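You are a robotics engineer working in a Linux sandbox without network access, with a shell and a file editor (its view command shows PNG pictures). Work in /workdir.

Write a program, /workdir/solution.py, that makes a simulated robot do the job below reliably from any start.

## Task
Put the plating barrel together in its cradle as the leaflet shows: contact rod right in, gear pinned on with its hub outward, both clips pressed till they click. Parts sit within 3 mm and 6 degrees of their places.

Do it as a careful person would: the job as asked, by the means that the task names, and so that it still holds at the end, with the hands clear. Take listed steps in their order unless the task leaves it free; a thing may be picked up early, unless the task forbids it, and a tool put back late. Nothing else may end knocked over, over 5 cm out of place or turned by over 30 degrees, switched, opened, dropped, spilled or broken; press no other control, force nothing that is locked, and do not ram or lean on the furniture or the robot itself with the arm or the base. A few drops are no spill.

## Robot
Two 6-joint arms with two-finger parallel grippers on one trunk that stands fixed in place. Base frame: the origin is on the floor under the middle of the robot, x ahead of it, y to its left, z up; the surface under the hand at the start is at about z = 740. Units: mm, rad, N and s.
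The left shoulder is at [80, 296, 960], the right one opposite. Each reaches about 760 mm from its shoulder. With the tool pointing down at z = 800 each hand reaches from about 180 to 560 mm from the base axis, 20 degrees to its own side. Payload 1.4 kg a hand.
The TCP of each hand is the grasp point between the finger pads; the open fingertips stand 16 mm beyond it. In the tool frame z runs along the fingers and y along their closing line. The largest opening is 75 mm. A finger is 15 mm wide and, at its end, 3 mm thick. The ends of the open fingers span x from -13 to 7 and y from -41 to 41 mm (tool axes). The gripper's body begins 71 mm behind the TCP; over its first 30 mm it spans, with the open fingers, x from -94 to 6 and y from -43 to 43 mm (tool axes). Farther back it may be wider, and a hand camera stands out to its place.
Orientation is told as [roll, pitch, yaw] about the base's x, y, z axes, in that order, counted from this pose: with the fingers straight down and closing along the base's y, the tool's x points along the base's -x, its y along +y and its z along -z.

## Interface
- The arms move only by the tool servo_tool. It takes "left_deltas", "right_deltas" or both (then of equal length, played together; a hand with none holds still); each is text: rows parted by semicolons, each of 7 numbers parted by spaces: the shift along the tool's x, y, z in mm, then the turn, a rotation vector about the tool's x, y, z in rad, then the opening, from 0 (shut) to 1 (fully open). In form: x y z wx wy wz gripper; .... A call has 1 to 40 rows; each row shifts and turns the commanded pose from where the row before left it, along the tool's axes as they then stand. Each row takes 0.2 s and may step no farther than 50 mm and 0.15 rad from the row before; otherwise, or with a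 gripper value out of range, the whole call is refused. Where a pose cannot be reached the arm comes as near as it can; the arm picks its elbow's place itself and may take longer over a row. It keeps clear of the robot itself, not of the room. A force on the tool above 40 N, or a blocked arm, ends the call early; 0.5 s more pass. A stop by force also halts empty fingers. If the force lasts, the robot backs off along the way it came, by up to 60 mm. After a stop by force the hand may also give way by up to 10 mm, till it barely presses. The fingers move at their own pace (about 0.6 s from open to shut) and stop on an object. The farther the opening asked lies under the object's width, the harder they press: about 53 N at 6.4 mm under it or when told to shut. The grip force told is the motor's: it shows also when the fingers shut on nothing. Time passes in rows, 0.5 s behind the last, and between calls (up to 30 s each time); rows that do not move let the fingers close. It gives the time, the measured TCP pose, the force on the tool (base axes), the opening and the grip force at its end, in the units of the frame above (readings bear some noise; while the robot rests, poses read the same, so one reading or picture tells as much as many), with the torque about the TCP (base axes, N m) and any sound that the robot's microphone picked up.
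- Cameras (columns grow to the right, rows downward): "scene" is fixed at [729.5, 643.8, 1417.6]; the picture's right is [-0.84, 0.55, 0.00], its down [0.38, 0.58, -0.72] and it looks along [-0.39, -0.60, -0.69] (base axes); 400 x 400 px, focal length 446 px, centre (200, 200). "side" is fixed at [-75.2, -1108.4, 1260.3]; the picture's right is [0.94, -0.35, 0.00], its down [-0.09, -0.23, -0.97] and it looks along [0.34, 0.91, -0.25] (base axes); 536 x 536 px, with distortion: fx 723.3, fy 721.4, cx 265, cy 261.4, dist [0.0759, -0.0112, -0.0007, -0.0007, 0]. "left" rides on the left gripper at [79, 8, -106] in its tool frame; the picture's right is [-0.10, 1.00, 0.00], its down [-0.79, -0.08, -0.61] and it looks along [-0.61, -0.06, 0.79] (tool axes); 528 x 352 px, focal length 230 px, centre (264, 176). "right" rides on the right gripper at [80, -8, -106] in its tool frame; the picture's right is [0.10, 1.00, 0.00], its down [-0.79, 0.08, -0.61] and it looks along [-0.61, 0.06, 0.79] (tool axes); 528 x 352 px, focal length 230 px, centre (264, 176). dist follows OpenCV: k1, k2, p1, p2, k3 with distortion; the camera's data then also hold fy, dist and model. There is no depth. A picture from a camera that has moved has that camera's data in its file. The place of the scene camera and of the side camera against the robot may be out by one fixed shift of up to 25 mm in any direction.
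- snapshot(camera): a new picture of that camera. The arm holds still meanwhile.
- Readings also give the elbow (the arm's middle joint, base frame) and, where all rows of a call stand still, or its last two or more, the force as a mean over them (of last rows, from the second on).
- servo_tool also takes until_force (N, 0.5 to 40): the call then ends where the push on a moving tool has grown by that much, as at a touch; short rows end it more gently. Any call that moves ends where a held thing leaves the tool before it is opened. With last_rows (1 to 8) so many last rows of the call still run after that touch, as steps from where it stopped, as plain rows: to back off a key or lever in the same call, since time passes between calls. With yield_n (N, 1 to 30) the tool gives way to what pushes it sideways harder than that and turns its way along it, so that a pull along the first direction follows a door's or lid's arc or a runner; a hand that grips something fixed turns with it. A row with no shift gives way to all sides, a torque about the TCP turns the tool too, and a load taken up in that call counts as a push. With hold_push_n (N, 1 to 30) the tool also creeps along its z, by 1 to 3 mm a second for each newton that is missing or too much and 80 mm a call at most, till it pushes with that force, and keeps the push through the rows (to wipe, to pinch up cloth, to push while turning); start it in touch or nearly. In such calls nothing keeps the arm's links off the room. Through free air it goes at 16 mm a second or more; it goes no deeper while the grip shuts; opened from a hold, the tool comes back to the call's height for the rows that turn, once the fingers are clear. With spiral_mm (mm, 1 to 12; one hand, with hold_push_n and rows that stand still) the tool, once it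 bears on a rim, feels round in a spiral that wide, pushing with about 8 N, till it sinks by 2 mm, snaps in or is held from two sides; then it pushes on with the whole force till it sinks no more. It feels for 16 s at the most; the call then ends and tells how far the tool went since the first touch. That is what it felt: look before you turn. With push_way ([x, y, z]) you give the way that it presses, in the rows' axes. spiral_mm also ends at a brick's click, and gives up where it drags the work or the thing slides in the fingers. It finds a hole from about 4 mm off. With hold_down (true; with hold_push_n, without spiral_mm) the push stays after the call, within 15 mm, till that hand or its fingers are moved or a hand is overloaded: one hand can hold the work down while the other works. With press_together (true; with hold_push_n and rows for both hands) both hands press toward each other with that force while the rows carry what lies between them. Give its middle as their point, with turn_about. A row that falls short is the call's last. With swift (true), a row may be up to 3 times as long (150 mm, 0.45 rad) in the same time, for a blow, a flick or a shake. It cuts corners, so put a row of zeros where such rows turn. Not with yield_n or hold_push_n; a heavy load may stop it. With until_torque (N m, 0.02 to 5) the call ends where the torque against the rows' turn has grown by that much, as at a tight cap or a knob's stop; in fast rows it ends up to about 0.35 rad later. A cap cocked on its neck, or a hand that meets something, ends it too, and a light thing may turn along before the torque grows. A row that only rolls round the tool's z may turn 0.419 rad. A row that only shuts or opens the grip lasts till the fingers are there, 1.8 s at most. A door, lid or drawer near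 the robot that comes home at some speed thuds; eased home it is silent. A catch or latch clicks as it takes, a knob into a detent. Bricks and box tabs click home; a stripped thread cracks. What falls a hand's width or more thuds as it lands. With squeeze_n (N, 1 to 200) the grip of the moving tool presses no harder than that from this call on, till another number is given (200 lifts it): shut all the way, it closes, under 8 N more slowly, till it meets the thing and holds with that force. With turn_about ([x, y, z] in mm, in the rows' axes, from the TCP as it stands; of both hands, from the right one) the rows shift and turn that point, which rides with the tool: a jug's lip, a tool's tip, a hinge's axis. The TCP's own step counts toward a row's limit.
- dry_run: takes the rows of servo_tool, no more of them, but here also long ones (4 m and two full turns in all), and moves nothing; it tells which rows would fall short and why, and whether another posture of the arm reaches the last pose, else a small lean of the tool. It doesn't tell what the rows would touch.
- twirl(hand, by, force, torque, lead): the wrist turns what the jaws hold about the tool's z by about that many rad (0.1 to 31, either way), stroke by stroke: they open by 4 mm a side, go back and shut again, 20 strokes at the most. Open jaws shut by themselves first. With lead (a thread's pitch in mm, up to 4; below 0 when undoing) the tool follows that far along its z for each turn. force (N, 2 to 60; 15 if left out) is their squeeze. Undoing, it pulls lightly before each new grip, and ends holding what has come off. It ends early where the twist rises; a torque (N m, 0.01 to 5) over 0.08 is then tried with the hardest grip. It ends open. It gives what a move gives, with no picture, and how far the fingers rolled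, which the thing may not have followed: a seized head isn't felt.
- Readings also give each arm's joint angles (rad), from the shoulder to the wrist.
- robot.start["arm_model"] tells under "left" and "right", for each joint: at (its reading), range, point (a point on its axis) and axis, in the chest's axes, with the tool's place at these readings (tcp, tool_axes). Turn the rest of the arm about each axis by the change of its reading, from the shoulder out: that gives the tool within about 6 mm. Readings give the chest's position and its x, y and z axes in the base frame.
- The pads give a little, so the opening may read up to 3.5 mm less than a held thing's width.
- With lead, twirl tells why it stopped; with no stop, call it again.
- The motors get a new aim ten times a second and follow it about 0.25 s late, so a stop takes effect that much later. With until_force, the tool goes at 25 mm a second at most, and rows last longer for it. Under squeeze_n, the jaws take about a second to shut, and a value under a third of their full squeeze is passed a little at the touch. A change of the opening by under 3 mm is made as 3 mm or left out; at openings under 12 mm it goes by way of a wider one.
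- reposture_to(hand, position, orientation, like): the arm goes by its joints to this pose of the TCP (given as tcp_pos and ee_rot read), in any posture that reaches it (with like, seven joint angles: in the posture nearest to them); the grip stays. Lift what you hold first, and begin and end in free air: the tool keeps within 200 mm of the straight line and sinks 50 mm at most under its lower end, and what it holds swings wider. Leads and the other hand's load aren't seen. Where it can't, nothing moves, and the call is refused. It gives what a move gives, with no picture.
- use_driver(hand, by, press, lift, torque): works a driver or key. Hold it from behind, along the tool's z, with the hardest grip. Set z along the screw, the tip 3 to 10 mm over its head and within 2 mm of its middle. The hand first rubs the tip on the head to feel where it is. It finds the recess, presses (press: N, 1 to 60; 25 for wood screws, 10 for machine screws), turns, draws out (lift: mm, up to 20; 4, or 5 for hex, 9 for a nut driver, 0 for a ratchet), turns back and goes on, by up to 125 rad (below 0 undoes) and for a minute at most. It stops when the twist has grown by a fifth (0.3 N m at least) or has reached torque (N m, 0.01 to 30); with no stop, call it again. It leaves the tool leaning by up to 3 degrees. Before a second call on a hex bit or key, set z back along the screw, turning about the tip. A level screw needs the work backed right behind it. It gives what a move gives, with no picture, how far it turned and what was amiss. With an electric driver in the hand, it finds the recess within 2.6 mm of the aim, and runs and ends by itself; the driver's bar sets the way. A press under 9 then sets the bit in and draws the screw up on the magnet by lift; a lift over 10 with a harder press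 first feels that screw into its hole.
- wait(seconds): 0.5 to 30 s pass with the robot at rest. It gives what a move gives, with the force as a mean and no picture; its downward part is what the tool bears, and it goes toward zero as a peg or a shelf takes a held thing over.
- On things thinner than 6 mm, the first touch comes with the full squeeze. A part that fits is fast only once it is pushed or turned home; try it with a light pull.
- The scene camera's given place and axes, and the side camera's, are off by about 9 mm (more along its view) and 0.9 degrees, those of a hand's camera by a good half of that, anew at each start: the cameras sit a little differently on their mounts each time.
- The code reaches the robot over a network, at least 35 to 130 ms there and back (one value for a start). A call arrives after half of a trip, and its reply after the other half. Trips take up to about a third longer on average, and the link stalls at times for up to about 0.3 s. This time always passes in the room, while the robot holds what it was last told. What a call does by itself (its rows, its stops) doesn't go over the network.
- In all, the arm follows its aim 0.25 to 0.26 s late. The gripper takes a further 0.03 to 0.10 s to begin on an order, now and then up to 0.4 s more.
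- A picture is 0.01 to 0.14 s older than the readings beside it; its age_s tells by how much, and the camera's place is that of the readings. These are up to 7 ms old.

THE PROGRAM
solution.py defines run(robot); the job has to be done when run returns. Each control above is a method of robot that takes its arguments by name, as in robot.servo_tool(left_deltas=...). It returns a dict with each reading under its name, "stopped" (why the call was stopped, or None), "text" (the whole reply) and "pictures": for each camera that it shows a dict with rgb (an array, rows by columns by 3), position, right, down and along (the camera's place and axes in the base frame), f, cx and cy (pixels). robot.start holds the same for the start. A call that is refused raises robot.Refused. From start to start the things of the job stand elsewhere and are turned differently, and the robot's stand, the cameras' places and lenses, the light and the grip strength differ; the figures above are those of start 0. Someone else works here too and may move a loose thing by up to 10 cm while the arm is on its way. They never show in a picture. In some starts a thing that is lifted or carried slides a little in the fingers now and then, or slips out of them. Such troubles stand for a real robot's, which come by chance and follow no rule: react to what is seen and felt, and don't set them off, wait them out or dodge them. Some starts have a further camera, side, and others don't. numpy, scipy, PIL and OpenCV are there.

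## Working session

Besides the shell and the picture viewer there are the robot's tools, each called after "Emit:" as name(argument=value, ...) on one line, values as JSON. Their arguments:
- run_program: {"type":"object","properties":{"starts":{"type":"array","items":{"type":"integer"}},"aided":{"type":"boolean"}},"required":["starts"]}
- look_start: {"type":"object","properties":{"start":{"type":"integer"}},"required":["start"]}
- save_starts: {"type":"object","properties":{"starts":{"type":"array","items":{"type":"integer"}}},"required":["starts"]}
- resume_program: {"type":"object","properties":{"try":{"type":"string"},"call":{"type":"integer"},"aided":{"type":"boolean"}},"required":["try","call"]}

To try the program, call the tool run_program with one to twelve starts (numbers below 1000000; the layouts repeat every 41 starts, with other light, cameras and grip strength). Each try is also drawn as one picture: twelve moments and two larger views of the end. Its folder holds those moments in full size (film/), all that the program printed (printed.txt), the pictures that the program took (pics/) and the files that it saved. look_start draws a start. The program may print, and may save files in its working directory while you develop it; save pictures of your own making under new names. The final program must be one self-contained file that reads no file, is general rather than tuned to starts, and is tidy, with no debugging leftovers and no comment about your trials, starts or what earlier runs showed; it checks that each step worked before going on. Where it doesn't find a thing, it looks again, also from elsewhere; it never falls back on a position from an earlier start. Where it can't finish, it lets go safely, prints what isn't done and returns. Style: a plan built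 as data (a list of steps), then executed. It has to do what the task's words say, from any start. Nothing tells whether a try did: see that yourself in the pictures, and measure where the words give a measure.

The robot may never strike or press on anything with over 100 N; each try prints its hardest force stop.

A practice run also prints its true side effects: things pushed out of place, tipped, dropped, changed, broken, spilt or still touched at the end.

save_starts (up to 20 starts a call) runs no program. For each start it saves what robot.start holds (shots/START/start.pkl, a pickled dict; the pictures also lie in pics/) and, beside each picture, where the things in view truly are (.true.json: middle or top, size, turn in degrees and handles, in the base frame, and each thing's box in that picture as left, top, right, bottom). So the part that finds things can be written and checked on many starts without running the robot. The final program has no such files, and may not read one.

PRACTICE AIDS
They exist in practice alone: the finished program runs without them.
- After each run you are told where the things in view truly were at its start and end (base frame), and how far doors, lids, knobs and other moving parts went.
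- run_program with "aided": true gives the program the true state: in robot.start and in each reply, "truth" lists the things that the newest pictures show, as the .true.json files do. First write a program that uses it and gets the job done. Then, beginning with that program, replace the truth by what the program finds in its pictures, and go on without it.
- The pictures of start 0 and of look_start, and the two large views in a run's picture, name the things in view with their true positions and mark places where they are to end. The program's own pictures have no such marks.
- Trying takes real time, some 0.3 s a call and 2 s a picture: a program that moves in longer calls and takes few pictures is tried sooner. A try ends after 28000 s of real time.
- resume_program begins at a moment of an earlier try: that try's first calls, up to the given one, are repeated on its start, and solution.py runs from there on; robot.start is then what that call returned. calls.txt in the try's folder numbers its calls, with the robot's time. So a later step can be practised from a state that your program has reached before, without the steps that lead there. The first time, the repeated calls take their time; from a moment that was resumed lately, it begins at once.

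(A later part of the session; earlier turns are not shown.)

```bash
cd /workdir; cat src/i_handle.py src/j_assemble.py
```

```text
# ---------------------------------------------------------------- taking parts up and setting them down

class Handler(Planner):
    PADS = np.array([0.0, 0.0, 10.0])

    def back_out(self, arm):
        """Leave a tight place by the straight way that was noted on going in."""
        way_out, arm.way_out = arm.way_out, None
        if way_out is not None:
            way = between(arm.frames(arm.aimed)[-1], way_out, 12)
            for tool in way[arm.reach(way)[1] > 0.02][-1:]:
                self.glide(arm, tool)

    def relax(self, arm):
        """Stop pressing on anything."""
        arm.trim = np.zeros(6)
        self.follow(arm, np.array([arm.posture]), rest=1)

    def lower(self, arm, tool, heights):
        """Come down to a pose by way of these heights; gives how far above it the hand was held up."""
        self.aim(arm, shift(0, 0, heights[0]) @ tool, self.PADS, 2)
        for height in heights[1:]:
            goal = shift(0, 0, height) @ tool
            self.glide(arm, goal, rest=0)
            lag = -self.miss(arm, goal, self.PADS)[2]
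            if lag + 0.5 * arm.force[2] > 5.3:
                break
            self.correct(arm, goal, self.PADS, self.miss(arm, goal, self.PADS, EZ))
        return height + lag

    def confirm(self, arm, thing):
        """Measure a part's pose once more, with the hand that is about to come down to it."""
        kind, sight = thing.kind, self.snap(arm)
        covers = sight.covers(self.in_the_way([thing]))
        mark, pose = sight.judge(kind, thing.pose, covers, 6)
        pose = sight.tell_apart(kind, pose, covers)
        far, turn = gap(pose, thing.pose)
        if mark < 0.2 or far > 8 or turn > 0.3:
            thing.trust *= 0.5
            self.scan(sight, [kind])
            raise Trouble(f"the {kind.name} is not where it was")
        thing.pose = pose
        return pose

    def rake(self, thing):
        """Draw a part that no hand can take toward the open table with the shut fingertips, rising lest it jam."""
        draw, count, was, fingers = self.random.uniform, 40000, thing.pose, hand_balls(0)[len(PALM):]
        anchor, astray = put(was, thing.kind.anchor), self.random.normal(0, 0.5, count)
        headings = spin(2, astray)[:, :3, :3] @ unit((put(self.drum, (-60, -230, 0)) - anchor) * [1, 1, 0])
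        backs, heights = draw(10, 10 + 0.5 * thing.kind.size, (count, 1)), draw(1.5, 7, count)
        turns = spin(2, draw(-1.2, 1.2, count)) @ spin(1, -draw(0.2, 1.05, count)) @ spin(2, draw(-2.1, 2.1, count)) @ DOWN
        starts = shift(anchor - backs * headings) @ turns @ shift(0, 0, -16)
        starts[:, 2, 3] += TABLE + heights - lowest(starts, fingers * [1, 1, 1, 0])
        good = clearance_at(starts, fingers, [(thing.kind.shape, was, 0)], 5.0) > 0
        ways = np.stack([shift(0, 0, LIFT) @ starts, starts, shift((backs + 25) * headings + 12 * EZ) @ starts], 1)[good]
        gains = (5 * np.cos(astray) - backs[:, 0] / 20 - heights / 4)[good]
        merits = [self.fitness(arm, ways, np.zeros(len(ways)), [thing], ["table"]) + gains for arm in self.arms.values()]
        hand, k = np.unravel_index(np.argmax(merits), np.shape(merits))
        if merits[hand][k] > -np.inf:
            arm = self.arms[HANDS[hand]]
            self.take(arm)
            self.travel(arm, arm.reach(ways[k, 0])[0])
            arm.way_out, start, end = shift((self.confirm(arm, thing) - was)[:3, 3]) @ ways[k]
            self.grip(arm, 0)
            self.lower(arm, start, (20, 13, 7, 3, 0))
            arm.way_out, thing.pose = shift(0, 0, 30) @ end, shift(20 * headings[good][k]) @ thing.pose
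            self.glide(arm, end, 3)
            self.back_out(arm)

    def take_up(self, thing, choice):
        arm, kind = choice.arm, thing.kind
        grip, width = kind.grips[choice.grip], kind.widths[choice.grip]
        above = arm.reach(shift(0, 0, LIFT) @ thing.pose @ grip)[0]
        self.take(arm)
        arm.opening = next((wide for wide in (75, 60, 45) if wide > width + self.SPARE
                            and self.room(arm, above[None], wide, but=[thing])[0] > 6), width + self.SPARE)
        self.travel(arm, above)
        pose = self.confirm(arm, thing)
        tool = shift(0, 0, -0.8) @ pose @ grip
        arm.opening, arm.way_out = width + self.SPARE, shift(0, 0, thing.lift) @ tool
        far, turn = gap(kind.grips[:, None], kind.turns @ grip)
        thing.shunned = thing.shunned + (0.4 / (1 + (far / 4) ** 2 + (turn / 0.3) ** 2)).max(1)
        if self.lower(arm, tool, (20, 13, 7, 3, 0)) > 4.5:
            raise Trouble(f"the fingers met something above the {kind.name}")
        x, _, z = inv(grip)[:3, :3] @ inv(pose)[:3, :3] @ self.miss(arm, pose @ grip, self.PADS)
        self.grip(arm, 0)
        thing.moved = True
        if not (max(width - 4.5, 1.5) < arm.width < width + 2.5 or np.isinf(kind.shorts[choice.grip]) and 1.2 < arm.width < 53):
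            self.grip(arm, max(width + self.SPARE, arm.width + 6))
            raise Trouble(f"the fingers missed the {kind.name}")
        thing.state, arm.thing, arm.held, arm.gripped = "held", thing, shift(x, 0, z) @ inv(grip), arm.width
        self.back_out(arm)
        thing.lift = LIFT

    def hold(self, arm, along, turn):
        """What is known of a part that may have slid and turned so far along the pads, in its own frame."""
        return turned(sure(along, 0.5, along, 0.012, turn, 0.012), shift(-self.PADS) @ arm.held)

    def fit_held(self, sight, arm, view, covers, prior, unsure=EXACT):
        """Fit a held part where it is thought to be, and where it may have slid. Gives mark, fit and the prior used.

        unsure is what is known of the hand's own pose in this picture.
        """
        kind, tool = arm.thing.kind, view @ inv(arm.held)
        x, z, turn = combos(np.arange(-9, 9.1, 1.5), np.arange(-6, 12.1, 1.5), np.arange(-0.4, 0.41, 0.025))
        slides = tool @ shift(x, 0, z) @ about(self.PADS, spin(1, turn)) @ inv(tool)
        tries = [(view, prior)] + [(guess, chained(prior, self.hold(arm, 4, 0.15)))
                                   for guess in sight.picture.search(kind.shape, view, slides, covers)]
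        fits = [Fit(kind.shape, sight.picture, covers, guess, view, chained(known, unsure), BLURS) for guess, known in tries]
        marks = np.array([sight.rate(kind, fit, covers) for fit in fits])
        best = np.argmax(np.r_[1.3 * marks[0] + 0.03, marks[1:]])
        return marks[best], fits[best], tries[best][1]

    def see_held(self, sight):
        """Bring the part's pose in the hand up to date; false if it is not seen, or not where it was."""
        arm, before = sight.arm, sight.arm.held
        mark, fit, _ = self.fit_held(sight, arm, inv(arm.mount) @ arm.held, sight.covers(self.in_the_way(), 0.0),
                                     self.hold(arm, 1.1, 0.015))
        if mark > 0.2:
            arm.held = arm.mount @ fit.pose
        return mark > 0.2 and np.linalg.norm(put(arm.held, arm.thing.kind.tip) - put(before, arm.thing.kind.tip)) < 2.8

    def let_go(self, arm, state, trust):
        """Open the fingers as far as there is room, and back out; the part stays where it is."""
        thing = arm.thing
        self.relax(arm)
        opening = next((arm.width + spare for spare in (20, 15, 11)
                        if self.room(arm, arm.posture[None], arm.width + spare + 3, but=[thing, "table"])[0] > 0), arm.width + 7)
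        thing.pose, thing.state, thing.trust, arm.thing = arm.tool() @ arm.held, state, trust, None
        self.grip(arm, opening)
        self.back_out(arm)

    def set_down(self, arm, pose):
        self.travel(arm, arm.reach(shift(0, 0, LIFT) @ pose @ inv(arm.held))[0])
        if arm.thing.kind.plain:
            self.see_held(self.snap(arm))
        tool = shift(0, 0, -1) @ pose @ inv(arm.held)
        arm.way_out = shift(0, 0, LIFT) @ tool
        for aside in (0, 2.2, -2.2):
            if self.lower(arm, tool @ shift(0, aside, 0), (37, 31, 25, 19, 13, 7, 3, 0)) < 12:
                break
        self.let_go(arm, "loose", 0.4)

    def put_away(self, arm):
        """Set the held part down where it came from, or else on a free place that suits the hold, if need be tilted."""
        thing, kind = arm.thing, arm.thing.kind
        poses = np.concatenate([self.free_places(thing, rest, 400) for rest in kind.rests[bool(kind.holder):]])
        origin = self.fixtures.get(kind.name + " holder", (None, thing.pose))[1]
        poses = np.concatenate([[origin], poses @ kind.turns[self.random.integers(len(kind.turns), size=len(poses))]])
        tilts = np.r_[0, self.random.choice((0, 0, 0, -0.3, 0.3, -0.6, 0.6), len(poses) - 1)]
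        poses = poses @ inv(arm.held) @ spin(1, tilts) @ arm.held
        poses[1:, 2, 3] += TABLE - put(poses[1:], np.vstack(kind.shape.hulls))[..., 2].min(1)
        merits = self.on_the_table(arm, thing, poses @ inv(arm.held), np.full(len(poses), arm.gripped)) - 4 * np.abs(tilts)
        if merits.max() == -np.inf:
            raise Trouble(f"there is no place to set the {kind.name} down")
        thing.detours += 1
        merits[0] += 1.5 - 0.6 * thing.detours if origin[2, 3] < TABLE + 50 else -1
        self.set_down(arm, poses[merits.argmax()])

    def recover(self):
        """After trouble: note what was lost, and bring the hands into free air."""
        reply = self.robot.wait(seconds=0.8)
        for arm in self.arms.values():
            arm.read(reply)
            if arm.emptied:
                thing, arm.thing = arm.thing, None
                fallen = put(arm.tool() @ arm.held, thing.kind.middle)
                thing.pose, thing.state, thing.trust = shift(fallen[0], fallen[1], TABLE) @ thing.kind.rests[-1], "loose", 0.0
        for arm in sorted(self.arms.values(), key=lambda arm: bool(arm.thing)):
            try:
                self.back_out(arm)
                if self.other(arm).thing:
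                    self.park(arm)
            except Trouble as trouble:
                print(trouble)


# ---------------------------------------------------------------- putting parts in

@dataclass(eq=False)
class Course:
    """The straight way on which a hand brings what it holds, or its fingertips, to a step's seat."""

    arm: Arm
    step: Step
    seat: np.ndarray          # where the held frame ends, in the drum's frame
    tip: np.ndarray           # the point that leads, in the held frame
    drum: np.ndarray          # the drum's pose as this hand last saw it
    known: np.ndarray = None  # and what is known of that
    watched: bool = False     # whether the other hand has seen it
    aside: np.ndarray = 0.0   # how far beside the way it feels
    told: float = 0.0         # the depth last commanded

    def tool(self, depth):
        return self.drum @ shift(self.aside - np.multiply.outer(depth, self.step.way)) @ self.seat @ inv(self.arm.held)

    @property
    def point(self):
        return put(self.arm.held, self.tip)

    @property
    def way(self):
        return self.drum[:3, :3] @ self.step.way

    @property
    def reached(self):
        return (put(self.tool(0), self.point) - put(self.arm.tool(), self.point)) @ self.way

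    @property
    def push(self):
        return -self.arm.force @ self.way

    @property
    def strain(self):
        """The push, and how far the hand trails its command, in one figure."""
        return self.push + 0.5 * (self.reached - self.told + self.arm.trim[:3] @ self.way)


class Assembler(Handler):
    TRIES = 8
    GRAIN = sure(0.3, 0.3, 0.3, 0.003, 0.003, 0.003)    # no picture tells a pose more finely
    DEPTH = sure(0.1, 0.1, 2.5, 0.015, 0.015, 0.001)    # nor this finely along its line of sight
    ENOUGH = 1.3                                        # the doubt with which a tip is brought to its mouth
    FEELERS = ((1, 0), (-1, 0), (0, 1), (0, -1), (2, 0), (-2, 0), (0, 2), (0, -2), (1, 1), (-1, -1), (-1, 1), (1, -1))

    def __init__(self, robot):
        super().__init__(robot)
        self.done = {}

    def see_drum(self, sight, step):
        """The drum's frame as this picture shows it, and what is known of that."""
        held = [(arm.thing.kind.shape, arm.tool() @ arm.held) for arm in self.arms.values() if arm.thing]
        held += [(gripper_shape(arm.side, arm.width), arm.tool()) for arm in self.arms.values() if arm is not sight.arm]
        covers = sight.covers(self.in_the_way(["drum"]) + held, 0.8)
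        drum, known = self.drum, sure(2, 2, 2, 0.01, 0.01, 0.01)
        for reach, prior in ((4, known), (12, known / 6)):
            fit = sight.fit(DRUM, self.drum, covers, prior, reach)
            if fit.quality > 0.25 + reach / 200 and fit.amount > 7 * reach:
                drum, known = sight.camera @ fit.pose, prior + chained(fit.information, self.GRAIN)
                break
        return self.by_ribs(sight, step, drum, held) if step.clicks else drum, known

    def by_ribs(self, sight, step, drum, held):
        """Shift the drum's frame till a clip's seat lies between the door's ribs, seen by where their red ends."""
        x, y, side = combos(np.arange(-20, 21, 2), RIBS, (-1, 1))
        facing = side * (put(inv(drum), sight.camera[:3, 3])[1] - y) > 0
        edges, outward = put(drum, np.c_[x, y + 1.4 * side, 58.2 - 2 * facing]), np.outer(side, drum[:3, 1])
        clips = [(CLIP.shape, drum @ inv(self.drum) @ thing.pose) for done, thing in self.done.items() if done.clicks]
        weights = sight.shows(edges + outward, sight.covers(held + clips, 1.2)) * np.where(y * step.seat[1, 3] > 0, 1, 0.15)
        shifts = np.arange(-5, 5.1, 0.2)

        def redness(out):
            points = put(inv(sight.camera), edges + out * outward + shifts[:, None, None] * drum[:3, 1])
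            return sight.picture.at(sight.picture.chroma[..., 0], sight.picture.project(points)).clip(max=0.7) @ weights

        fall = (redness(-0.9) - redness(0.9)) / max(weights.sum(), 12)
        peak = np.maximum(0, fall - 0.6 * fall.max())
        return drum @ shift(0, shifts @ peak / peak.sum(), 0) if fall.max() > 0.08 else drum

    def watch(self, course):
        """Let the other hand see, from two sides, how the held part stands to the drum; corrects both by that."""
        arm, step, kind = course.arm, course.step, course.arm.thing.kind
        part = first = inv(course.drum) @ arm.tool() @ arm.held
        hold, frame_known = self.hold(arm, 2.5, 0.035), turned(course.known, part)
        known = chained(hold, frame_known)
        target, closing = put(arm.tool() @ arm.held, kind.tip), arm.tool()[:3, 1]
        taken = []

        def liking(directions):
            if taken:
                return -((directions @ np.transpose(taken)) ** 2).max(1) - 0.5 * (directions @ step.way) ** 2
            return np.abs(directions @ closing) + 0.4 * np.minimum(directions[:, 2], 0.5)

        for _ in range(4):
            if len(taken) > 1 and doubt(known, kind.tip, step.way @ part[:3, :3]) < self.ENOUGH:
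                break
            sight = self.look_at(target, (170, 270), liking)
            if sight is None:
                break
            drum, unsure = self.see_drum(sight, step)
            view = inv(sight.camera) @ drum @ part
            unsure = chained(turned(unsure, part), turned(self.DEPTH, inv(sightline(put(view, kind.middle))) @ view))
            others = [(shape, drum @ inv(self.drum) @ pose) for shape, pose in self.in_the_way()]
            covers = sight.covers(others + [(gripper_shape(arm.side, arm.width), drum @ part @ inv(arm.held))], 1.5)
            mark, fit, prior = self.fit_held(sight, arm, view, covers, known, unsure)
            if mark > 0.25:
                if prior is not known:
                    hold = self.hold(arm, 5, 0.15)
                part = part @ twist(np.linalg.solve(prior, chained(prior, unsure) @ untwist(inv(view) @ fit.pose)))
                known = prior + chained(fit.information, unsure, self.GRAIN)
                taken.append(unit(sight.camera[:3, 3] - target))
        arm.held = arm.held @ twist(np.linalg.solve(hold, chained(hold, frame_known) @ untwist(inv(first) @ part)))
        course.drum = arm.tool() @ arm.held @ inv(part)
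        self.park(self.other(arm))

    def measure(self, course):
        """Bring the hold and the drum's pose up to date with the hand's own camera; false if that leaves doubt."""
        sight, thing = self.snap(course.arm), course.arm.thing
        steady = thing and thing.kind.plain and self.see_held(sight)
        course.drum, course.known = self.see_drum(sight, course.step)
        mouth = put(course.seat, course.tip) - course.step.entry * course.step.way
        return steady and doubt(course.known, mouth, course.step.way) < self.ENOUGH

    def move(self, course, depth, tries=0, *free):
        course.told = depth
        if tries:
            self.aim(course.arm, course.tool(depth), course.point, tries, *free)
        else:
            self.glide(course.arm, course.tool(depth), rest=0)

    def line_up(self, course, short, doubtful):
        """Measure close before the mouth, and come into line with it."""
        arm, step = course.arm, course.step
        self.move(course, step.entry + 13, 1)
        course.watched = not self.measure(course) or doubtful
        if course.watched:
            self.watch(course)
        postures, reach = arm.reach(course.tool(np.linspace(short, step.entry, 3)))
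        if reach.min() < 0.02 or self.room(arm, postures, arm.width, but=[arm.thing], alone=True).min() < -4:
            raise Trouble(f"the {step.kind.name} has slid in the fingers")
        if not course.watched:
            self.move(course, step.entry + 7, 2, course.way, 2)
            course.drum, course.known = self.see_drum(self.snap(arm), step)
        self.move(course, step.entry + 5.5, 4, course.way, 2)

    def advance(self, course, end):
        """Go on in strides to a depth, unless something holds the hand up or pushes it aside; gives the way left."""
        arm, step = course.arm, course.step
        while course.reached > end:
            guided = course.reached < step.entry - step.throat
            self.move(course, course.told - (np.clip(course.reached - end, 2.5, 8) if guided else 2.5))
            inside = course.reached < step.entry - 3
            if course.strain > (10.5 if guided else 7):
                break
            miss = self.miss(arm, course.tool(course.told), course.point, course.way)
            if inside and np.linalg.norm(miss) > 3.8 + guided:
                break
            self.correct(arm, course.tool(course.told), course.point, miss, 1.8 * inside)
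        return course.reached - end

    def bear(self, course, force):
        """Push along the way, from where the hand has got to."""
        arm = course.arm
        goal = arm.pressing(course.tool(course.reached), course.point, force * course.way)
        self.follow(arm, thread([arm.aimed, goal.clip(LOW + 0.01, HIGH - 0.01)], ease(2)), rest=0)

    def push_home(self, course):
        """Push with the step's force; false if a click was due and did not come."""
        step = course.step
        if step.clicks:
            if not course.watched:
                self.measure(course)
            self.move(course, 4, 4, course.way, 2)
            self.advance(course, 2)
        for force in np.arange(4, step.force + 5, 2.5):
            if course.push > step.force or course.reached < -12 or step.clicks and self.clicked:
                break
            self.bear(course, force)
        self.relax(course.arm)
        return self.clicked or not step.clicks

    def rub(self, course):
        """Rub a plate that is held up to and fro along its slot; true if it then sinks."""
        before, swing = course.reached, np.outer(np.sin(np.arange(1, 13) * np.pi / 6), course.drum[:3, 0])
        for reach in (3, 4.5, -6):
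            self.follow(course.arm, course.arm.reach(shift(reach * swing) @ course.tool(course.told))[0], rest=0)
            if course.reached < before - 2:
                return True
            if np.linalg.norm(self.miss(course.arm, course.tool(course.told), course.point, course.way)) > 5:
                break
        return False

    def feel_in(self, course, short, tries):
        """Advance to the seat and push the part home, or stop short of it; wherever it is held up, try to the side."""
        step, stuck, self.clicked = course.step, np.inf, False
        near, near_enough = np.minimum((4, 9), step.entry / 3)
        while self.advance(course, short + near) > near_enough - near or not (short or self.push_home(course)):
            if step.slotted and self.rub(course):
                continue
            if max(course.reached, 0) < stuck - 3.5:
                stuck = max(course.reached, 0)
                x, y = step.plays[int(stuck < step.entry - 4.5)]
                feelers = dict.fromkeys((i * x, j * y) for i, j in self.FEELERS)
                untried = [course.aside + a * EX + b * np.cross(EX, step.way) for a, b in feelers if a or b][:tries]
            if not untried:
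                return False
            course.aside = untried.pop(0)
            self.move(course, stuck + 5.5, 1, course.way)
        return True

    def in_line(self, course):
        """Whether the hand's camera shows the part on the line of its slot, and not beside it."""
        part = inv(self.see_drum(self.snap(course.arm), course.step)[0]) @ course.arm.tool() @ course.arm.held
        return abs(put(part, course.step.kind.heel[0])[1] - course.seat[1, 3]) < 3.2

    def put_in(self, arm, step, seat, short):
        """Bring the held part to its seat, or as near as its grip allows, and let go."""
        course, hover = Course(arm, step, seat, step.kind.tip, self.drum), step.entry + self.HOVER
        self.travel(arm, arm.reach(course.tool(hover))[0])
        for attempt in range(3):
            course.aside, arm.way_out = np.zeros(3), course.tool(hover)
            self.line_up(course, short, attempt > 0)
            if self.feel_in(course, short, 6 + 3 * attempt) and (not step.slotted or self.in_line(course)):
                arm.way_out = course.tool(max(short + 32, min(step.entry, 45)))
                self.let_go(arm, "placed", 1.0)
                return
            arm.trim = np.zeros(6)
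            self.move(course, step.entry + 9)
        raise Trouble(f"the {step.kind.name} would not go in")

    def inspect(self, step, thing):
        """Look at a part that was put in; gives its pose in the drum's frame, or None if it is not seen there."""
        kind = step.kind
        highest = put(self.drum @ step.seat, np.vstack(kind.shape.hulls))[:, 2].max()
        top = np.r_[put(self.drum @ step.seat, kind.heel[0])[:2], highest + 2]
        sight = self.look_at(top, (150, 200), lambda directions: np.abs(directions) @ step.view, [thing])
        if sight is None:
            return None
        drum = self.see_drum(sight, step)[0]
        others = [(DRUM, drum)] + [(other.kind.shape, drum @ inv(self.drum) @ other.pose)
                                   for other in self.done.values() if other is not thing]
        covers, back = sight.covers(others, -0.3), inv(sight.camera) @ drum
        prior = turned(sure(*(0.9 + 3 * np.abs(step.way)), 0.03, 0.03, 0.03), frame(step.seat[:3, :3], np.zeros(3)))
        guesses = [shift(-depth * step.way) @ step.seat for depth in np.arange(0, min(step.entry + 5, 64), 3.0)]
        views = back @ np.array(guesses + [step.seat @ move for move in step.ajar])
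        fits = [Fit(kind.shape, sight.picture, covers, view, view, prior, (2, 1.2, 0.7, 0.5)) for view in views]
        marks = [sight.rate(kind, fit, covers) * (1.1 if fit is fits[0] else 1) for fit in fits]
        return inv(back) @ fits[np.argmax(marks)].pose if max(marks) > 0.2 else None

    def press(self, step, thing, depth):
        """Push a part home with the fingertips."""
        heel, opening = step.kind.heel
        rolls, leans = combos(np.arange(24) * 15 * DEG, np.arange(-42, 73, 6) * DEG)
        facing = frame(np.c_[EX, np.cross(step.way, EX), step.way], put(step.seat, heel))
        seats = facing @ spin(2, rolls) @ spin(1, -leans)
        holds = shift(np.where(leans > 0, 7.0, -6.5) * np.minimum(1, np.abs(leans) / 0.1), 0, 16.2)
        ways = self.drum @ shift(-np.outer([0, depth + 4, depth + self.HOVER], step.way)) @ (seats @ inv(holds))[:, None]
        close = ["drum"] + list(self.done.values())
        merits = [self.fitness(arm, ways, np.full(len(ways), opening), [thing], close) - np.abs(leans - 0.2)
                  for arm in self.arms.values()]
        hand, k = np.unravel_index(np.argmax(merits), (2, len(ways)))
        if merits[hand][k] == -np.inf:
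            raise Trouble(f"no hand can press the {step.kind.name}")
        arm = self.arms[HANDS[hand]]
        course = Course(arm, step, seats[k], np.zeros(3), self.drum)
        self.take(arm)
        arm.opening, arm.held = opening, holds[k]
        arm.way_out = course.tool(depth + self.HOVER)
        self.travel(arm, arm.reach(arm.way_out)[0])
        self.measure(course)
        self.move(course, depth + 6, 3)
        self.advance(course, 3)
        self.push_home(course)
        self.back_out(arm)

    def settle(self, step, thing):
        """See that a part that was put in is home. If it isn't, press it, or else leave it to be taken anew."""
        pressed = 0
        for _ in range(6):
            pose = self.inspect(step, thing)
            if pose is None:
                continue
            thing.pose = self.drum @ pose
            points = np.vstack(step.kind.shape.hulls)
            off = put(step.seat, points) - put(pose, points)
            depths = off @ step.way - 0.9 * bool(pressed)
            ajar = np.linalg.norm(np.cross(off.mean(0), step.way)) > 3
            tilt = np.linalg.norm(np.cross(untwist(pose @ inv(step.seat))[3:], step.way))
            if depths.mean() < 1.9 and depths.max() < 3.3 and tilt < 0.09 and not ajar:
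                return
            if pressed == 3 or ajar and step.ajar:
                break
            if depths.mean() > 1:
                self.press(step, thing, depths.max())
                pressed += 1
        if pose is None:
            thing.state, thing.trust, thing.pose = "loose", 0.0, None
        elif step.way[2]:
            thing.state, thing.trust, thing.lift = "loose", 0.4, max(LIFT, step.entry + 15)
        raise Trouble(f"the {step.kind.name} is not in its place")

    def carry_out(self, step):
        thing = None
        for _ in range(self.TRIES):
            try:
                for arm in self.arms.values():
                    if arm.thing:
                        self.put_away(arm)
                while thing is None or thing.state != "placed":
                    thing = self.locate(step.kind)
                    choice, direct = self.choose(thing, step)
                    if choice.merit == -np.inf:
                        self.rake(thing)
                        raise Trouble(f"no hand could take the {step.kind.name} where it lay")
                    self.take_up(thing, choice)
                    if direct:
                        self.put_in(choice.arm, step, choice.goal, step.kind.shorts[choice.grip])
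                    else:
                        thing.detours += 1
                        self.set_down(choice.arm, choice.goal)
                        thing.shunned = 0.0
                if not step.clicks:
                    self.settle(step, thing)
                self.done[step] = thing
                return
            except TROUBLES as trouble:
                print(f"{step.name}: {trouble}")
                self.recover()
        raise Trouble(f"gave up on the {step.kind.name}")

    def finish(self):
        """Set down what is still held and take the hands away."""
        for arm in self.arms.values():
            for _ in range(2):
                try:
                    if arm.thing:
                        self.put_away(arm)
                    self.park(arm)
                    break
                except TROUBLES as trouble:
                    print(trouble)
                    self.recover()


def run(robot):
    assembler = Assembler(robot)
    try:
        assembler.survey()
        for step in PLAN:
            assembler.carry_out(step)
    except TROUBLES as trouble:
        print(trouble)
    assembler.finish()
    undone = [step.name for step in PLAN if step not in assembler.done]
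    print("Not done: " + "; ".join(undone) if undone else "The barrel is put together.")
```

```bash
cd /workdir; cat src/f_sight.py src/g_look.py
```

```text
# ---------------------------------------------------------------- looking

BLURS = (2.5, 1.5, 1, 0.7, 0.5)
FAINT, FAIR = 0.1, 0.24    # marks for a part that is worth a closer look, and for one that counts as seen


class Sight:
    """A picture of a hand camera, with the posture in which it was taken.

    Covers are what blocks the camera's sight: (shape, view, growth) each.
    """

    def __init__(self, arm, data):
        self.arm, self.posture, self.width = arm, arm.posture, arm.width
        self.picture = Picture(data)
        self.gripper = gripper_shape(arm.side, arm.width)
        self.drum = None

    @property
    def camera(self):
        return self.arm.frames(self.posture)[-1] @ self.arm.mount

    def covers(self, things=(), grow=1.0):
        """The hand and other things, (shape, pose) each."""
        back = inv(self.camera)
        return [(self.gripper, inv(self.arm.mount), 1.5)] + [(shape, back @ pose, grow) for shape, pose in things]

    def shows(self, points, covers):
        return self.picture.open_to(put(inv(self.camera), points), covers)

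    def distance(self, point):
        return np.linalg.norm(point - self.camera[:3, 3])

    def on_level(self, pixels, height):
        """Where the pixels' rays come down to this height."""
        camera = self.camera
        rays = self.picture.rays(pixels) @ camera[:3, :3].T
        return camera[:3, 3] + rays * ((height - camera[2, 3]) / np.minimum(rays[:, 2:], -1e-3))

    def fit(self, shape, pose, covers, prior, reach, blurs=BLURS, rate=None):
        """Fit a shape that may lie up to reach mm from the pose. The fit's pose is a view."""
        view = inv(self.camera) @ pose
        guesses = [view]
        if reach:
            middle = put(view, bound(np.vstack(shape.hulls))[:3])
            spread = 2.5 if reach > 8 else 1.5
            step = np.linalg.norm(middle) / self.picture.focal * spread
            across = np.arange(-np.ceil(reach / step), np.ceil(reach / step) + 1) * step
            rolls = np.linspace(-1, 1, 5) * reach / 500 if reach > 8 else [0]
            x, y, z, roll = combos(across, across, (-0.35 * reach, 0, 0.35 * reach), rolls)
            moves = shift(np.c_[x, y, 0 * x] + np.outer(z, unit(middle))) @ about(middle, spin(2, roll))
            guesses += self.picture.search(shape, view, moves, covers, spread, 4)
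        return max((Fit(shape, self.picture, covers, guess, view, prior, blurs) for guess in guesses),
                   key=rate or (lambda fit: fit.quality * min(1, fit.amount / 100) ** 0.5))

    def tinted(self, kind, marks):
        """Which of a part's marks, given in the camera's frame, have their tint."""
        groups = np.split(self.picture.project(marks), len(kind.tints), -2)
        return np.concatenate([self.picture.at(self.picture.tinted(tint, self.arm.cast), pixels)
                               for tint, pixels in zip(kind.tints, groups)], -1)

    def paint(self, kind, view, covers):
        """The share of a part's marks that have its tint, and the share of them that is in sight."""
        marks = put(view, kind.marks)
        seen = self.picture.open_to(marks, covers)
        due, found = (each.reshape(len(kind.tints), -1).sum(1) for each in (seen, seen & self.tinted(kind, marks)))
        return found.sum() / max(1, due.sum()) * all(found[due > 8]), seen.mean()

    def rate(self, kind, fit, covers):
        """How sure the fit of a part is that may be largely hidden."""
        return fit.quality * min(1, 0.4 + self.paint(kind, fit.pose, covers)[0]) * min(1, fit.amount / 25)

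    def judge(self, kind, pose, covers, reach=0, height=0.8, tilt=0.012, blurs=BLURS):
        """Fit a part that lies near the pose, about as high and as level; gives how sure that is, and the pose."""
        prior = turned(sure(8, 8, height, tilt, tilt, 0.15), shift(-put(pose, kind.middle)) @ pose)
        fit = self.fit(kind.shape, pose, covers, prior, reach, blurs, lambda each: self.rate(kind, each, covers)
                       * (1 - 0.2 * np.tanh(gap(self.camera @ each.pose, pose)[0] / 8)))
        paint, seen = self.paint(kind, fit.pose, covers)
        return fit.quality * min(1, 0.25 + paint) * min(1, seen / 0.7) * min(1, fit.amount / 15), self.camera @ fit.pose

    def propped(self, kind, mark, pose, covers):
        """The judgement of a fallen part, or a clearly better one in which it leans on something."""
        if kind.falls:
            other, leaning = self.judge(kind, pose, covers, 0, 12, 0.3, (6, 6, 4, 4, *BLURS))
            if other > 1.25 * mark and put(leaning, np.vstack(kind.shape.hulls))[:, 2].min() > TABLE - 4:
                return other / 1.25, leaning
        return mark, pose

    def find_again(self, thing, covers, reach):
        judged = self.judge(thing.kind, thing.pose, covers, reach)
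        return self.propped(thing.kind, *judged, covers) if thing.upset else judged

    def tell_apart(self, kind, pose, covers):
        """Of a part's pose and those in which it looks much the same, the one that suits the picture best."""
        def merit(mark, pose):
            _, pixels, normals, weights = self.picture.outline(kind.shape, inv(self.camera) @ pose, covers)
            return 0.3 * mark + self.picture.agreement(pixels, normals, weights, 1.5) if len(pixels) else 0

        judged = [self.judge(kind, pose @ twin, covers) for twin in [HERE, *kind.twins]]
        merits = [merit(*each) for each in judged]
        return pose if max(merits) < merits[0] + 0.01 else judged[np.argmax(merits)][1]

    def leads(self, kind, covers):
        """The pixels of patches that have the kind's tint and might be a part of it."""
        rows, columns = np.nonzero(self.picture.tinted(kind.tints[0], self.arm.cast)[::2, ::2])
        points = self.on_level(2.0 * np.c_[columns, rows], TABLE + put(kind.rests[0], kind.anchor)[2])
        rays = points - self.camera[:3, 3]
        good = (np.linalg.norm(rays, axis=1) < 480) & (unit(rays)[:, 2] < -0.42)
        good[good] = self.shows(points[good], covers)
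        rows, columns, points = rows[good], columns[good], points[good]
        mask = np.zeros(self.picture.size[::-1] // 2, np.uint8)
        mask[rows, columns] = 1
        labels = cv2.connectedComponents(cv2.dilate(mask, np.ones((3, 3), np.uint8)))[1][rows, columns]
        found = []
        for label in np.unique(labels):
            some = labels == label
            area = some.sum() * (2 * self.distance(points[some].mean(0)) / self.picture.focal) ** 2
            if some.sum() > 3 and 0.01 < area / kind.size ** 2 < 1.5:
                found.append(2.0 * np.c_[columns[some], rows[some]])
        return sorted(found, key=len, reverse=True)[:4]

    def explains(self, kind, pose, patch):
        """The share of a patch that a part in this pose would fill."""
        grain = self.distance(pose[:3, 3]) / self.picture.focal
        back = inv(pose) @ self.camera
        return kind.shape.hides(back[:3, 3], put(back, 2000 * self.picture.rays(patch)), 2 * grain).mean()

    def recognise(self, kind, rest, patch, covers, upset=False):
        """Try a part in every turn around a patch; gives the best judgement."""
        picture, back = self.picture, inv(self.camera)
        anchor = put(rest, kind.anchor)
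        spot = self.on_level(patch.mean(0)[None], TABLE + anchor[2])[0]
        grain = self.distance(spot) / picture.focal
        step = max(kind.size / 40, 1.5 * grain)
        spread = 1.5 if step < 2 * grain else 2.5 if step < 3.5 * grain else 4
        across = np.arange(-np.ceil(0.27 * kind.size / step), np.ceil(0.27 * kind.size / step) + 1) * step
        slides = np.c_[tuple(combos(across, across, [0]))]
        moves = (slides @ back[:3, :3].T).astype(np.float32)[:, None]
        alike = ((rest @ kind.turns @ inv(rest))[:, 2, 2] > 0.999).sum()
        tries = []
        for yaw in np.arange(0, 2 * np.pi / alike, min(0.2, 2.5 * step / kind.size)):
            pose = shift(spot) @ spin(2, yaw) @ shift(-anchor) @ rest
            points, _, normals, weights = picture.outline(kind.shape, back @ pose, covers)
            if len(points) > 10:
                paint = self.tinted(kind, put(back @ pose, kind.marks) + moves).mean(1)
                likely = np.argsort(-paint)[:250]
                few = slice(None, None, 1 + len(points) // 100)
                pixels = picture.project(put(back @ pose, points[few]).astype(np.float32) + moves[likely])
                marks = picture.agreement(pixels, normals[few], weights[few], spread) * (0.25 + paint[likely])
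                tries.append((marks.max(), shift(slides[likely[marks.argmax()]]) @ pose))
        tries.sort(key=lambda each: -each[0])
        judged = [self.judge(kind, pose, covers) for _, pose in tries[:8]]
        judged += [self.propped(kind, *each, covers) for each in judged[:4] if upset]
        return max(((mark * min(1, self.explains(kind, pose, patch) / 0.9) ** 2, pose) for mark, pose in judged),
                   key=lambda each: each[0], default=(0, None))


def from_above(steepness):
    return lambda directions: -np.abs(directions[:, 2] - steepness)


class Looker(Mover):
    """Finds the drum, by it the errors of the arms and of their cameras, and then the loose parts."""

    def __init__(self, robot):
        super().__init__(robot)
        self.sights = [Sight(arm, robot.start["pictures"][hand]) for hand, arm in self.arms.items()]
        self.drum, self.hints = None, []
        unknown = blocks(((200, 1200), (-900, 900), (TABLE, TABLE + 130)))
        unknown.solid([(x, y, z) for x, z in ((510, TABLE), (1200, TABLE), (1200, 1660)) for y in (-900, 900)])
        self.fixtures["unknown"] = (unknown, HERE)

    def snap(self, arm):
        return Sight(arm, self.robot.snapshot(camera=arm.hand)["pictures"][arm.hand])

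    def in_the_way(self, but=()):
        """The things that are known well enough to count as covers."""
        fixed = [each for name, each in self.fixtures.items() if name not in ("robot", "unknown", *but)]
        return fixed + [(thing.kind.shape, thing.pose) for thing in self.things
                        if thing.trust > 0.2 and thing.state != "held" and thing not in but]

    def vantages(self, arm, target, distances, margin, count=1500):
        """Free postures in which the hand's camera has the target clear of the fingers, and the camera's poses."""
        draw = self.random.uniform
        turns = (spin(2, draw(-np.pi, np.pi, count)) @ spin(0, self.random.normal(0, 0.35, count))
                 @ spin(1, draw(-0.9, 0.7, count)) @ DOWN @ arm.mount)
        rays = unit(np.c_[draw(-0.25, 0.25, count), draw(-0.42, -0.2, count), np.ones(count)])
        turns[:, :3, 3] = target
        cameras = turns @ shift(-rays * draw(*distances, (count, 1)))
        postures, reach = arm.reach(cameras @ inv(arm.mount))
        good = (reach > 0.12) & (postures[:, 2] > STRETCHED)
        good[good] = self.room(arm, postures[good], 75, alone=not self.other(arm).thing) > margin
        return postures[good], cameras[good]

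    def take(self, arm):
        """Make way for this arm, unless the other is at work."""
        if not self.other(arm).thing:
            self.park(self.other(arm))

    def look_at(self, target, distances, liking, but=()):
        """Take a picture of the target with a free hand; liking rates the directions from the target to the camera."""
        blockers, choices = self.in_the_way(but), []
        blockers += [(gripper_shape(arm.side, arm.width), arm.tool()) for arm in self.arms.values() if arm.thing]
        for arm in [arm for arm in self.arms.values() if not arm.thing]:
            postures, cameras = self.vantages(arm, target, distances, 24)
            merits = (liking(unit(cameras[:, :3, 3] - target)) + self.random.normal(0, 0.04, len(cameras))
                      - 0.06 * np.abs(postures - arm.posture).max(1) + 0.1 * arm.side * np.tanh((target[1] - self.drum[1, 3]) / 100))
            choices += [(merits[k], arm, postures[k], cameras[k, :3, 3]) for k in np.argsort(-merits)[:60]]
        unblocked = ((arm, posture) for _, arm, posture, eye in sorted(choices, key=lambda choice: -choice[0])
                     if not any(shape.hides(put(inv(pose), eye), put(inv(pose), target[None]))[0] for shape, pose in blockers))
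        for arm, posture in itertools.islice(unblocked, 3):
            self.take(arm)
            arm.opening = 75
            with suppress(NoWay):
                self.travel(arm, posture)
                return self.snap(arm)
        return self.look_at(target, 1.3 * np.array(distances), liking, but) if distances[0] < 250 else None

    # ---- the drum and the arms' errors

    def seat_camera(self, arm):
        """Where the camera sits on the hand, from the fingers in its pictures."""
        pictures = [s.picture for s in self.sights if s.arm is arm and s.width > 74]
        edges = gripper_shape(arm.side, 75)
        edges.solids = []
        nominal = inv(nominal_mount(arm.side))
        moves = shift(*combos(np.arange(-12, 12.1, 1.5), np.arange(-12, 12.1, 1.5), np.arange(-21, 22, 3)))
        guesses = [inv(arm.mount)] + pictures[-1].search(edges, nominal, moves, keep=2)
        fits = [Fit(edges, pictures, (), guess, nominal, sure(8, 8, 8, 0.008, 0.008, 0.008), BLURS) for guess in guesses]
        arm.mount = inv(max(fits, key=lambda fit: fit.quality).pose)

    def spot_drum(self, sight, places, reach):
        prior = sure(*[reach] * 3, *[reach / 600] * 3)
        fit = max((sight.fit(DRUM, place, sight.covers(), prior, reach, (4, *BLURS)) for place in places),
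                  key=lambda fit: fit.quality * min(1, fit.amount / 100))
        if fit.quality > 0.37 and fit.amount > 100:
            sight.drum = fit
        return sight.drum

    def calibrate(self):
        """The drum's place and the arms' errors that best explain all sights of the drum."""
        groups = []
        for arm in self.arms.values():
            seen = [s for s in self.sights if s.arm is arm and s.drum]
            spread = [np.linalg.inv(s.drum.information + sure(*[9] * 3, *[0.05] * 3))
                      + np.diag(np.square([0.4] * 3 + [0.002] * 3)) for s in seen]
            groups.append((arm, np.array([s.posture for s in seen]), np.array([s.drum.pose for s in seen]), spread))

        def unpack(x):
            return shift(x[36], x[37], TABLE + 68) @ spin(2, x[38]), x[:36].reshape(2, 18) * Arm.DOUBT

        def misses(x):
            drum, errors = unpack(x)
            out = [x[:36]]
            for (arm, postures, views, spread), e in zip(groups, errors):
                if len(views):
                    miss = untwist(inv(arm.frames(postures, e)[-1] @ arm.mount @ views) @ drum)
                    out.append(np.linalg.solve(np.linalg.cholesky(spread), miss[..., None]).ravel())
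            return np.concatenate(out)

        guess = np.r_[np.concatenate([arm.errors / Arm.DOUBT for arm in self.arms.values()]), self.drum[:2, 3], 0]
        self.drum, errors = unpack(least_squares(misses, guess, loss="soft_l1", f_scale=2.5, x_scale="jac").x)
        for arm, e in zip(self.arms.values(), errors):
            arm.errors = e
        self.fixtures.update(drum=(DRUM, self.drum), jig=(JIG, self.drum))

    def find_drum(self):
        middle = (490, 50, TABLE + 68)
        places = shift(*combos((-95, 0, 95), (-100, 0, 100), [0])) @ shift(middle)
        for attempt in range(6):
            arm = self.arms[HANDS[attempt % 2]]
            postures, cameras = self.vantages(arm, middle, (340, 400), 40)
            steep = unit(cameras[:, :3, 3] - middle)[:, 2]
            self.take(arm)
            self.travel(arm, postures[np.argmax(steep - 0.15 * np.abs(postures - arm.posture).max(1))], 40)
            sight = self.snap(arm)
            self.sights.append(sight)
            self.seat_camera(arm)
            if self.spot_drum(sight, places, 60):
                self.drum = sight.camera @ sight.drum.pose
                self.calibrate()
                unknown = blocks(((-300, 600), (-900, 900), (-68, 22)))
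                unknown.solid([(x, y, z) for x, z in ((130, -68), (325, 200), (600, 200), (600, -68)) for y in (-330, 330)])
                self.fixtures["unknown"] = (unknown, self.drum)
                return
        raise Trouble("the drum was not found")

    def learn_arm(self, arm, wanted=7):
        """Look at the drum in very different postures."""
        self.take(arm)
        for attempt in range(wanted + 5):
            seen = [s.posture for s in self.sights if s.arm is arm and s.drum]
            if len(seen) >= wanted:
                break
            margin = 25 if len(seen) > 2 else 45
            postures, _ = self.vantages(arm, self.drum[:3, 3], (210, 330), margin)
            novelty = np.linalg.norm((postures[:, None] - np.array(seen or [arm.posture])) * [3, 2, 2, 1, 1.5, 0.7], axis=2)
            effort = np.abs(postures - arm.posture).max(1)
            self.travel(arm, postures[np.argmax(np.minimum(novelty.min(1), 2.2) * bool(seen) - 0.35 * effort)], margin)
            self.sights.append(self.snap(arm))
            if not seen:
                self.seat_camera(arm)
            if self.spot_drum(self.sights[-1], [self.drum], 20 if len(seen) > 2 else 45):
                self.calibrate()
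        if len(seen) < 4:
            raise Trouble(f"the {arm.hand} camera did not show the drum")
        self.seat_camera(arm)
        self.calibrate()
        self.learn_cast(arm)

    def learn_cast(self, arm):
        """The chroma that this camera gives to the lit parts of the drum."""
        points, samples = put(self.drum, np.c_[tuple(combos(range(-21, 22, 7), range(-66, 67, 6), (0, 20, 45)))]), []
        for sight in self.sights:
            if sight.arm is arm and sight.drum:
                pixels = sight.picture.project(put(inv(sight.camera), points[sight.shows(points, sight.covers())]))
                light = sight.picture.at(sight.picture.rgb, pixels).max(1)
                samples.append(sight.picture.at(sight.picture.chroma, pixels)[(light > np.median(light)) & (light < 245)])
        arm.cast = tuple(np.median(np.vstack(samples), 0))

    def find_leaflet(self):
        """The leaflet is only an obstacle. Without a clear sight of it, all the room behind the drum counts as one."""
        x, y, yaw = combos(np.arange(125, 200, 4), np.arange(-130, 131, 5), np.arange(-5, 6) * DEG)
        poses, marks, total = self.drum @ shift(x, y, -68) @ spin(2, yaw), 0, 0
        for sight in self.sights:
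            back = inv(sight.camera)
            points, _, normals, weights = sight.picture.outline(LEAFLET, back @ poses[len(poses) // 2],
                                                                sight.covers(self.in_the_way()))
            if len(points) > 10:
                marks += weights.sum() * sight.picture.agreement(sight.picture.project(put(back @ poses, points)),
                                                                 normals, weights, 2.5)
                total += weights.sum()
        if np.max(marks) > 0.3 * total:
            self.fixtures["leaflet"] = (LEAFLET, poses[np.argmax(marks)])
        else:
            behind = Shape(8.0)
            behind.solid(put(poses[np.abs(x - 145) < 2], np.vstack(LEAFLET.hulls)).reshape(-1, 3).round())
            self.fixtures["leaflet"] = (behind, HERE)

    # ---- the loose parts

    def on_table(self, point):
        x, y, _ = put(inv(self.drum), point)
        return -200 < x < 400 and -560 < y < 340

    def scan(self, sight, kinds):
        """Bring the places of the loose parts of these kinds up to date from one picture."""
        for kind in kinds:
            things = [thing for thing in self.things if thing.kind is kind and thing.state == "loose"]
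            covers = sight.covers(self.in_the_way(things), 2.0) if things else None
            for thing in things:
                if thing.pose is not None and sight.distance(thing.middle) < 330:
                    mark, pose = sight.find_again(thing, covers, 5)
                    if mark > FAIR:
                        self.note(thing, sight, mark, pose)
                    elif sight.shows(put(thing.pose, kind.marks), covers).mean() > 0.8:
                        thing.trust *= 0.4
            for patch in sight.leads(kind, covers) if things else ():
                place = sight.on_level(patch, TABLE + 10).mean(0)
                known = any(thing.sight is sight and sight.explains(kind, thing.pose, patch) > 0.6 for thing in things)
                if known and sight.distance(place) > 250 or not self.on_table(place):
                    continue
                mark, pose = sight.recognise(kind, kind.rests[0], patch, covers)
                if mark and kind.holder and things[0].moved:
                    mark *= gap(pose, self.fixtures.get(kind.name + " holder", (None, pose))[1])[0] < 15
                for rest in (*kind.rests[not kind.falls or bool(kind.holder):], *kind.falls) if any(thing.upset for thing in things) else ():
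                    other, lying = sight.recognise(kind, rest, patch, covers, True)
                    if other > 1.15 * mark:
                        mark, pose = other / 1.1, lying
                if mark > FAIR:
                    near = [thing for thing in things if thing.pose is not None
                            and np.linalg.norm(thing.middle - put(pose, kind.middle)) < 0.45 * kind.size]
                    self.note(min(near or things, key=lambda thing: thing.trust), sight, mark, pose, True)
                elif mark > FAINT and not known:
                    self.hints.append((mark, kind, place))

    def note(self, thing, sight, mark, pose, rival=False):
        trust = mark * min(1, 240 / sight.distance(pose[:3, 3])) ** 0.5
        if trust > thing.trust * (1 if rival or thing.sight is sight else 0.85):
            thing.pose, thing.trust, thing.sight = pose, trust, sight
            kind = thing.kind
            if kind.holder and abs(pose[2, 3] - TABLE - kind.rests[0][2, 3]) < 3.5 and not thing.moved:
                self.fixtures[kind.name + " holder"] = (kind.holder, pose)

    def search(self, missing, near=None, looks=16):
        """Look over the table, first around the place given and by turns at hints, while missing() lists any kinds."""
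        spots = put(self.drum, np.c_[tuple(combos(range(-165, 300, 25), range(-480, 320, 25), [-58]))])
        centre, width = (put(self.drum, (0, -50, 0)), (170, 270)) if near is None else (near, (110, 110))
        unseen = 1 / (1 + (((spots - centre)[:, :2] / width) ** 2).sum(1)) ** 2
        unseen[clearance(spots[:, None], 0, [(*self.fixtures[name], 0) for name in ("drum", "leaflet")]) < 8] = 0
        close, visited = np.linalg.norm(spots[:, None] - spots, axis=2) < 110, []
        for look in range(looks):
            if not missing():
                break
            best = np.argmax((close @ unseen) * (unseen > 0.3 * unseen.max()))
            hints = [(mark, place) for mark, kind, place in self.hints
                     if kind in missing() and all(np.linalg.norm(place - other) > 40 for other in visited)]
            if hints and look % 2 == (near is None):
                visited.append(max(hints, key=lambda hint: hint[0])[1])
                sight = self.look_at(visited[-1], (160, 230), from_above(0.92))
            else:
                sight = self.look_at(spots[best], (220, 300), from_above(0.95))
                unseen[close[best]] *= 0.8 if sight else 0.2
            if sight:
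                self.scan(sight, KINDS)
                rays = spots - sight.camera[:3, 3]
                plain = (np.linalg.norm(rays, axis=1) < 380) & (unit(rays)[:, 2] < -0.6)
                unseen[plain & sight.shows(spots, sight.covers(self.in_the_way(), 6))] *= 0.12
        self.hints.clear()

    def survey(self):
        self.find_drum()
        for arm in self.arms.values():
            self.learn_arm(arm)
        self.find_leaflet()
        self.sights.clear()
        self.search(lambda: [thing.kind for thing in self.things if thing.trust < FAIR], looks=10)
        del self.fixtures["unknown"]

    def locate(self, kind):
        """A loose part of this kind, freshly seen from close by."""
        things = [thing for thing in self.things if thing.kind is kind and thing.state == "loose"]

        def likeliest():
            return max(things, key=lambda thing: thing.trust)

        def missing():
            return [kind] * int(likeliest().trust < 0.15)

        for _ in range(6):
            if missing():
                lost = likeliest()
                lost.upset = True
                self.search(missing, None if lost.pose is None else lost.middle)
            if missing():
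                break
            thing, reach = likeliest(), 120 + 0.5 * kind.size
            self.hints.clear()
            sight = self.look_at(thing.middle, (reach, reach + 50), from_above(0.75 if kind is BAFFLE else 0.92), things)
            if sight:
                for each in things:
                    each.trust = min(each.trust, FAIR)
                self.scan(sight, [kind] + [other for other in KINDS if other is not kind])
                if likeliest().sight is sight and likeliest().trust > FAIR:
                    thing = likeliest()
                    thing.pose = sight.tell_apart(kind, thing.pose, sight.covers(self.in_the_way([thing])))
                    return thing
            thing.trust *= 0.75
        raise Trouble(f"the {kind.name} was not found")
```

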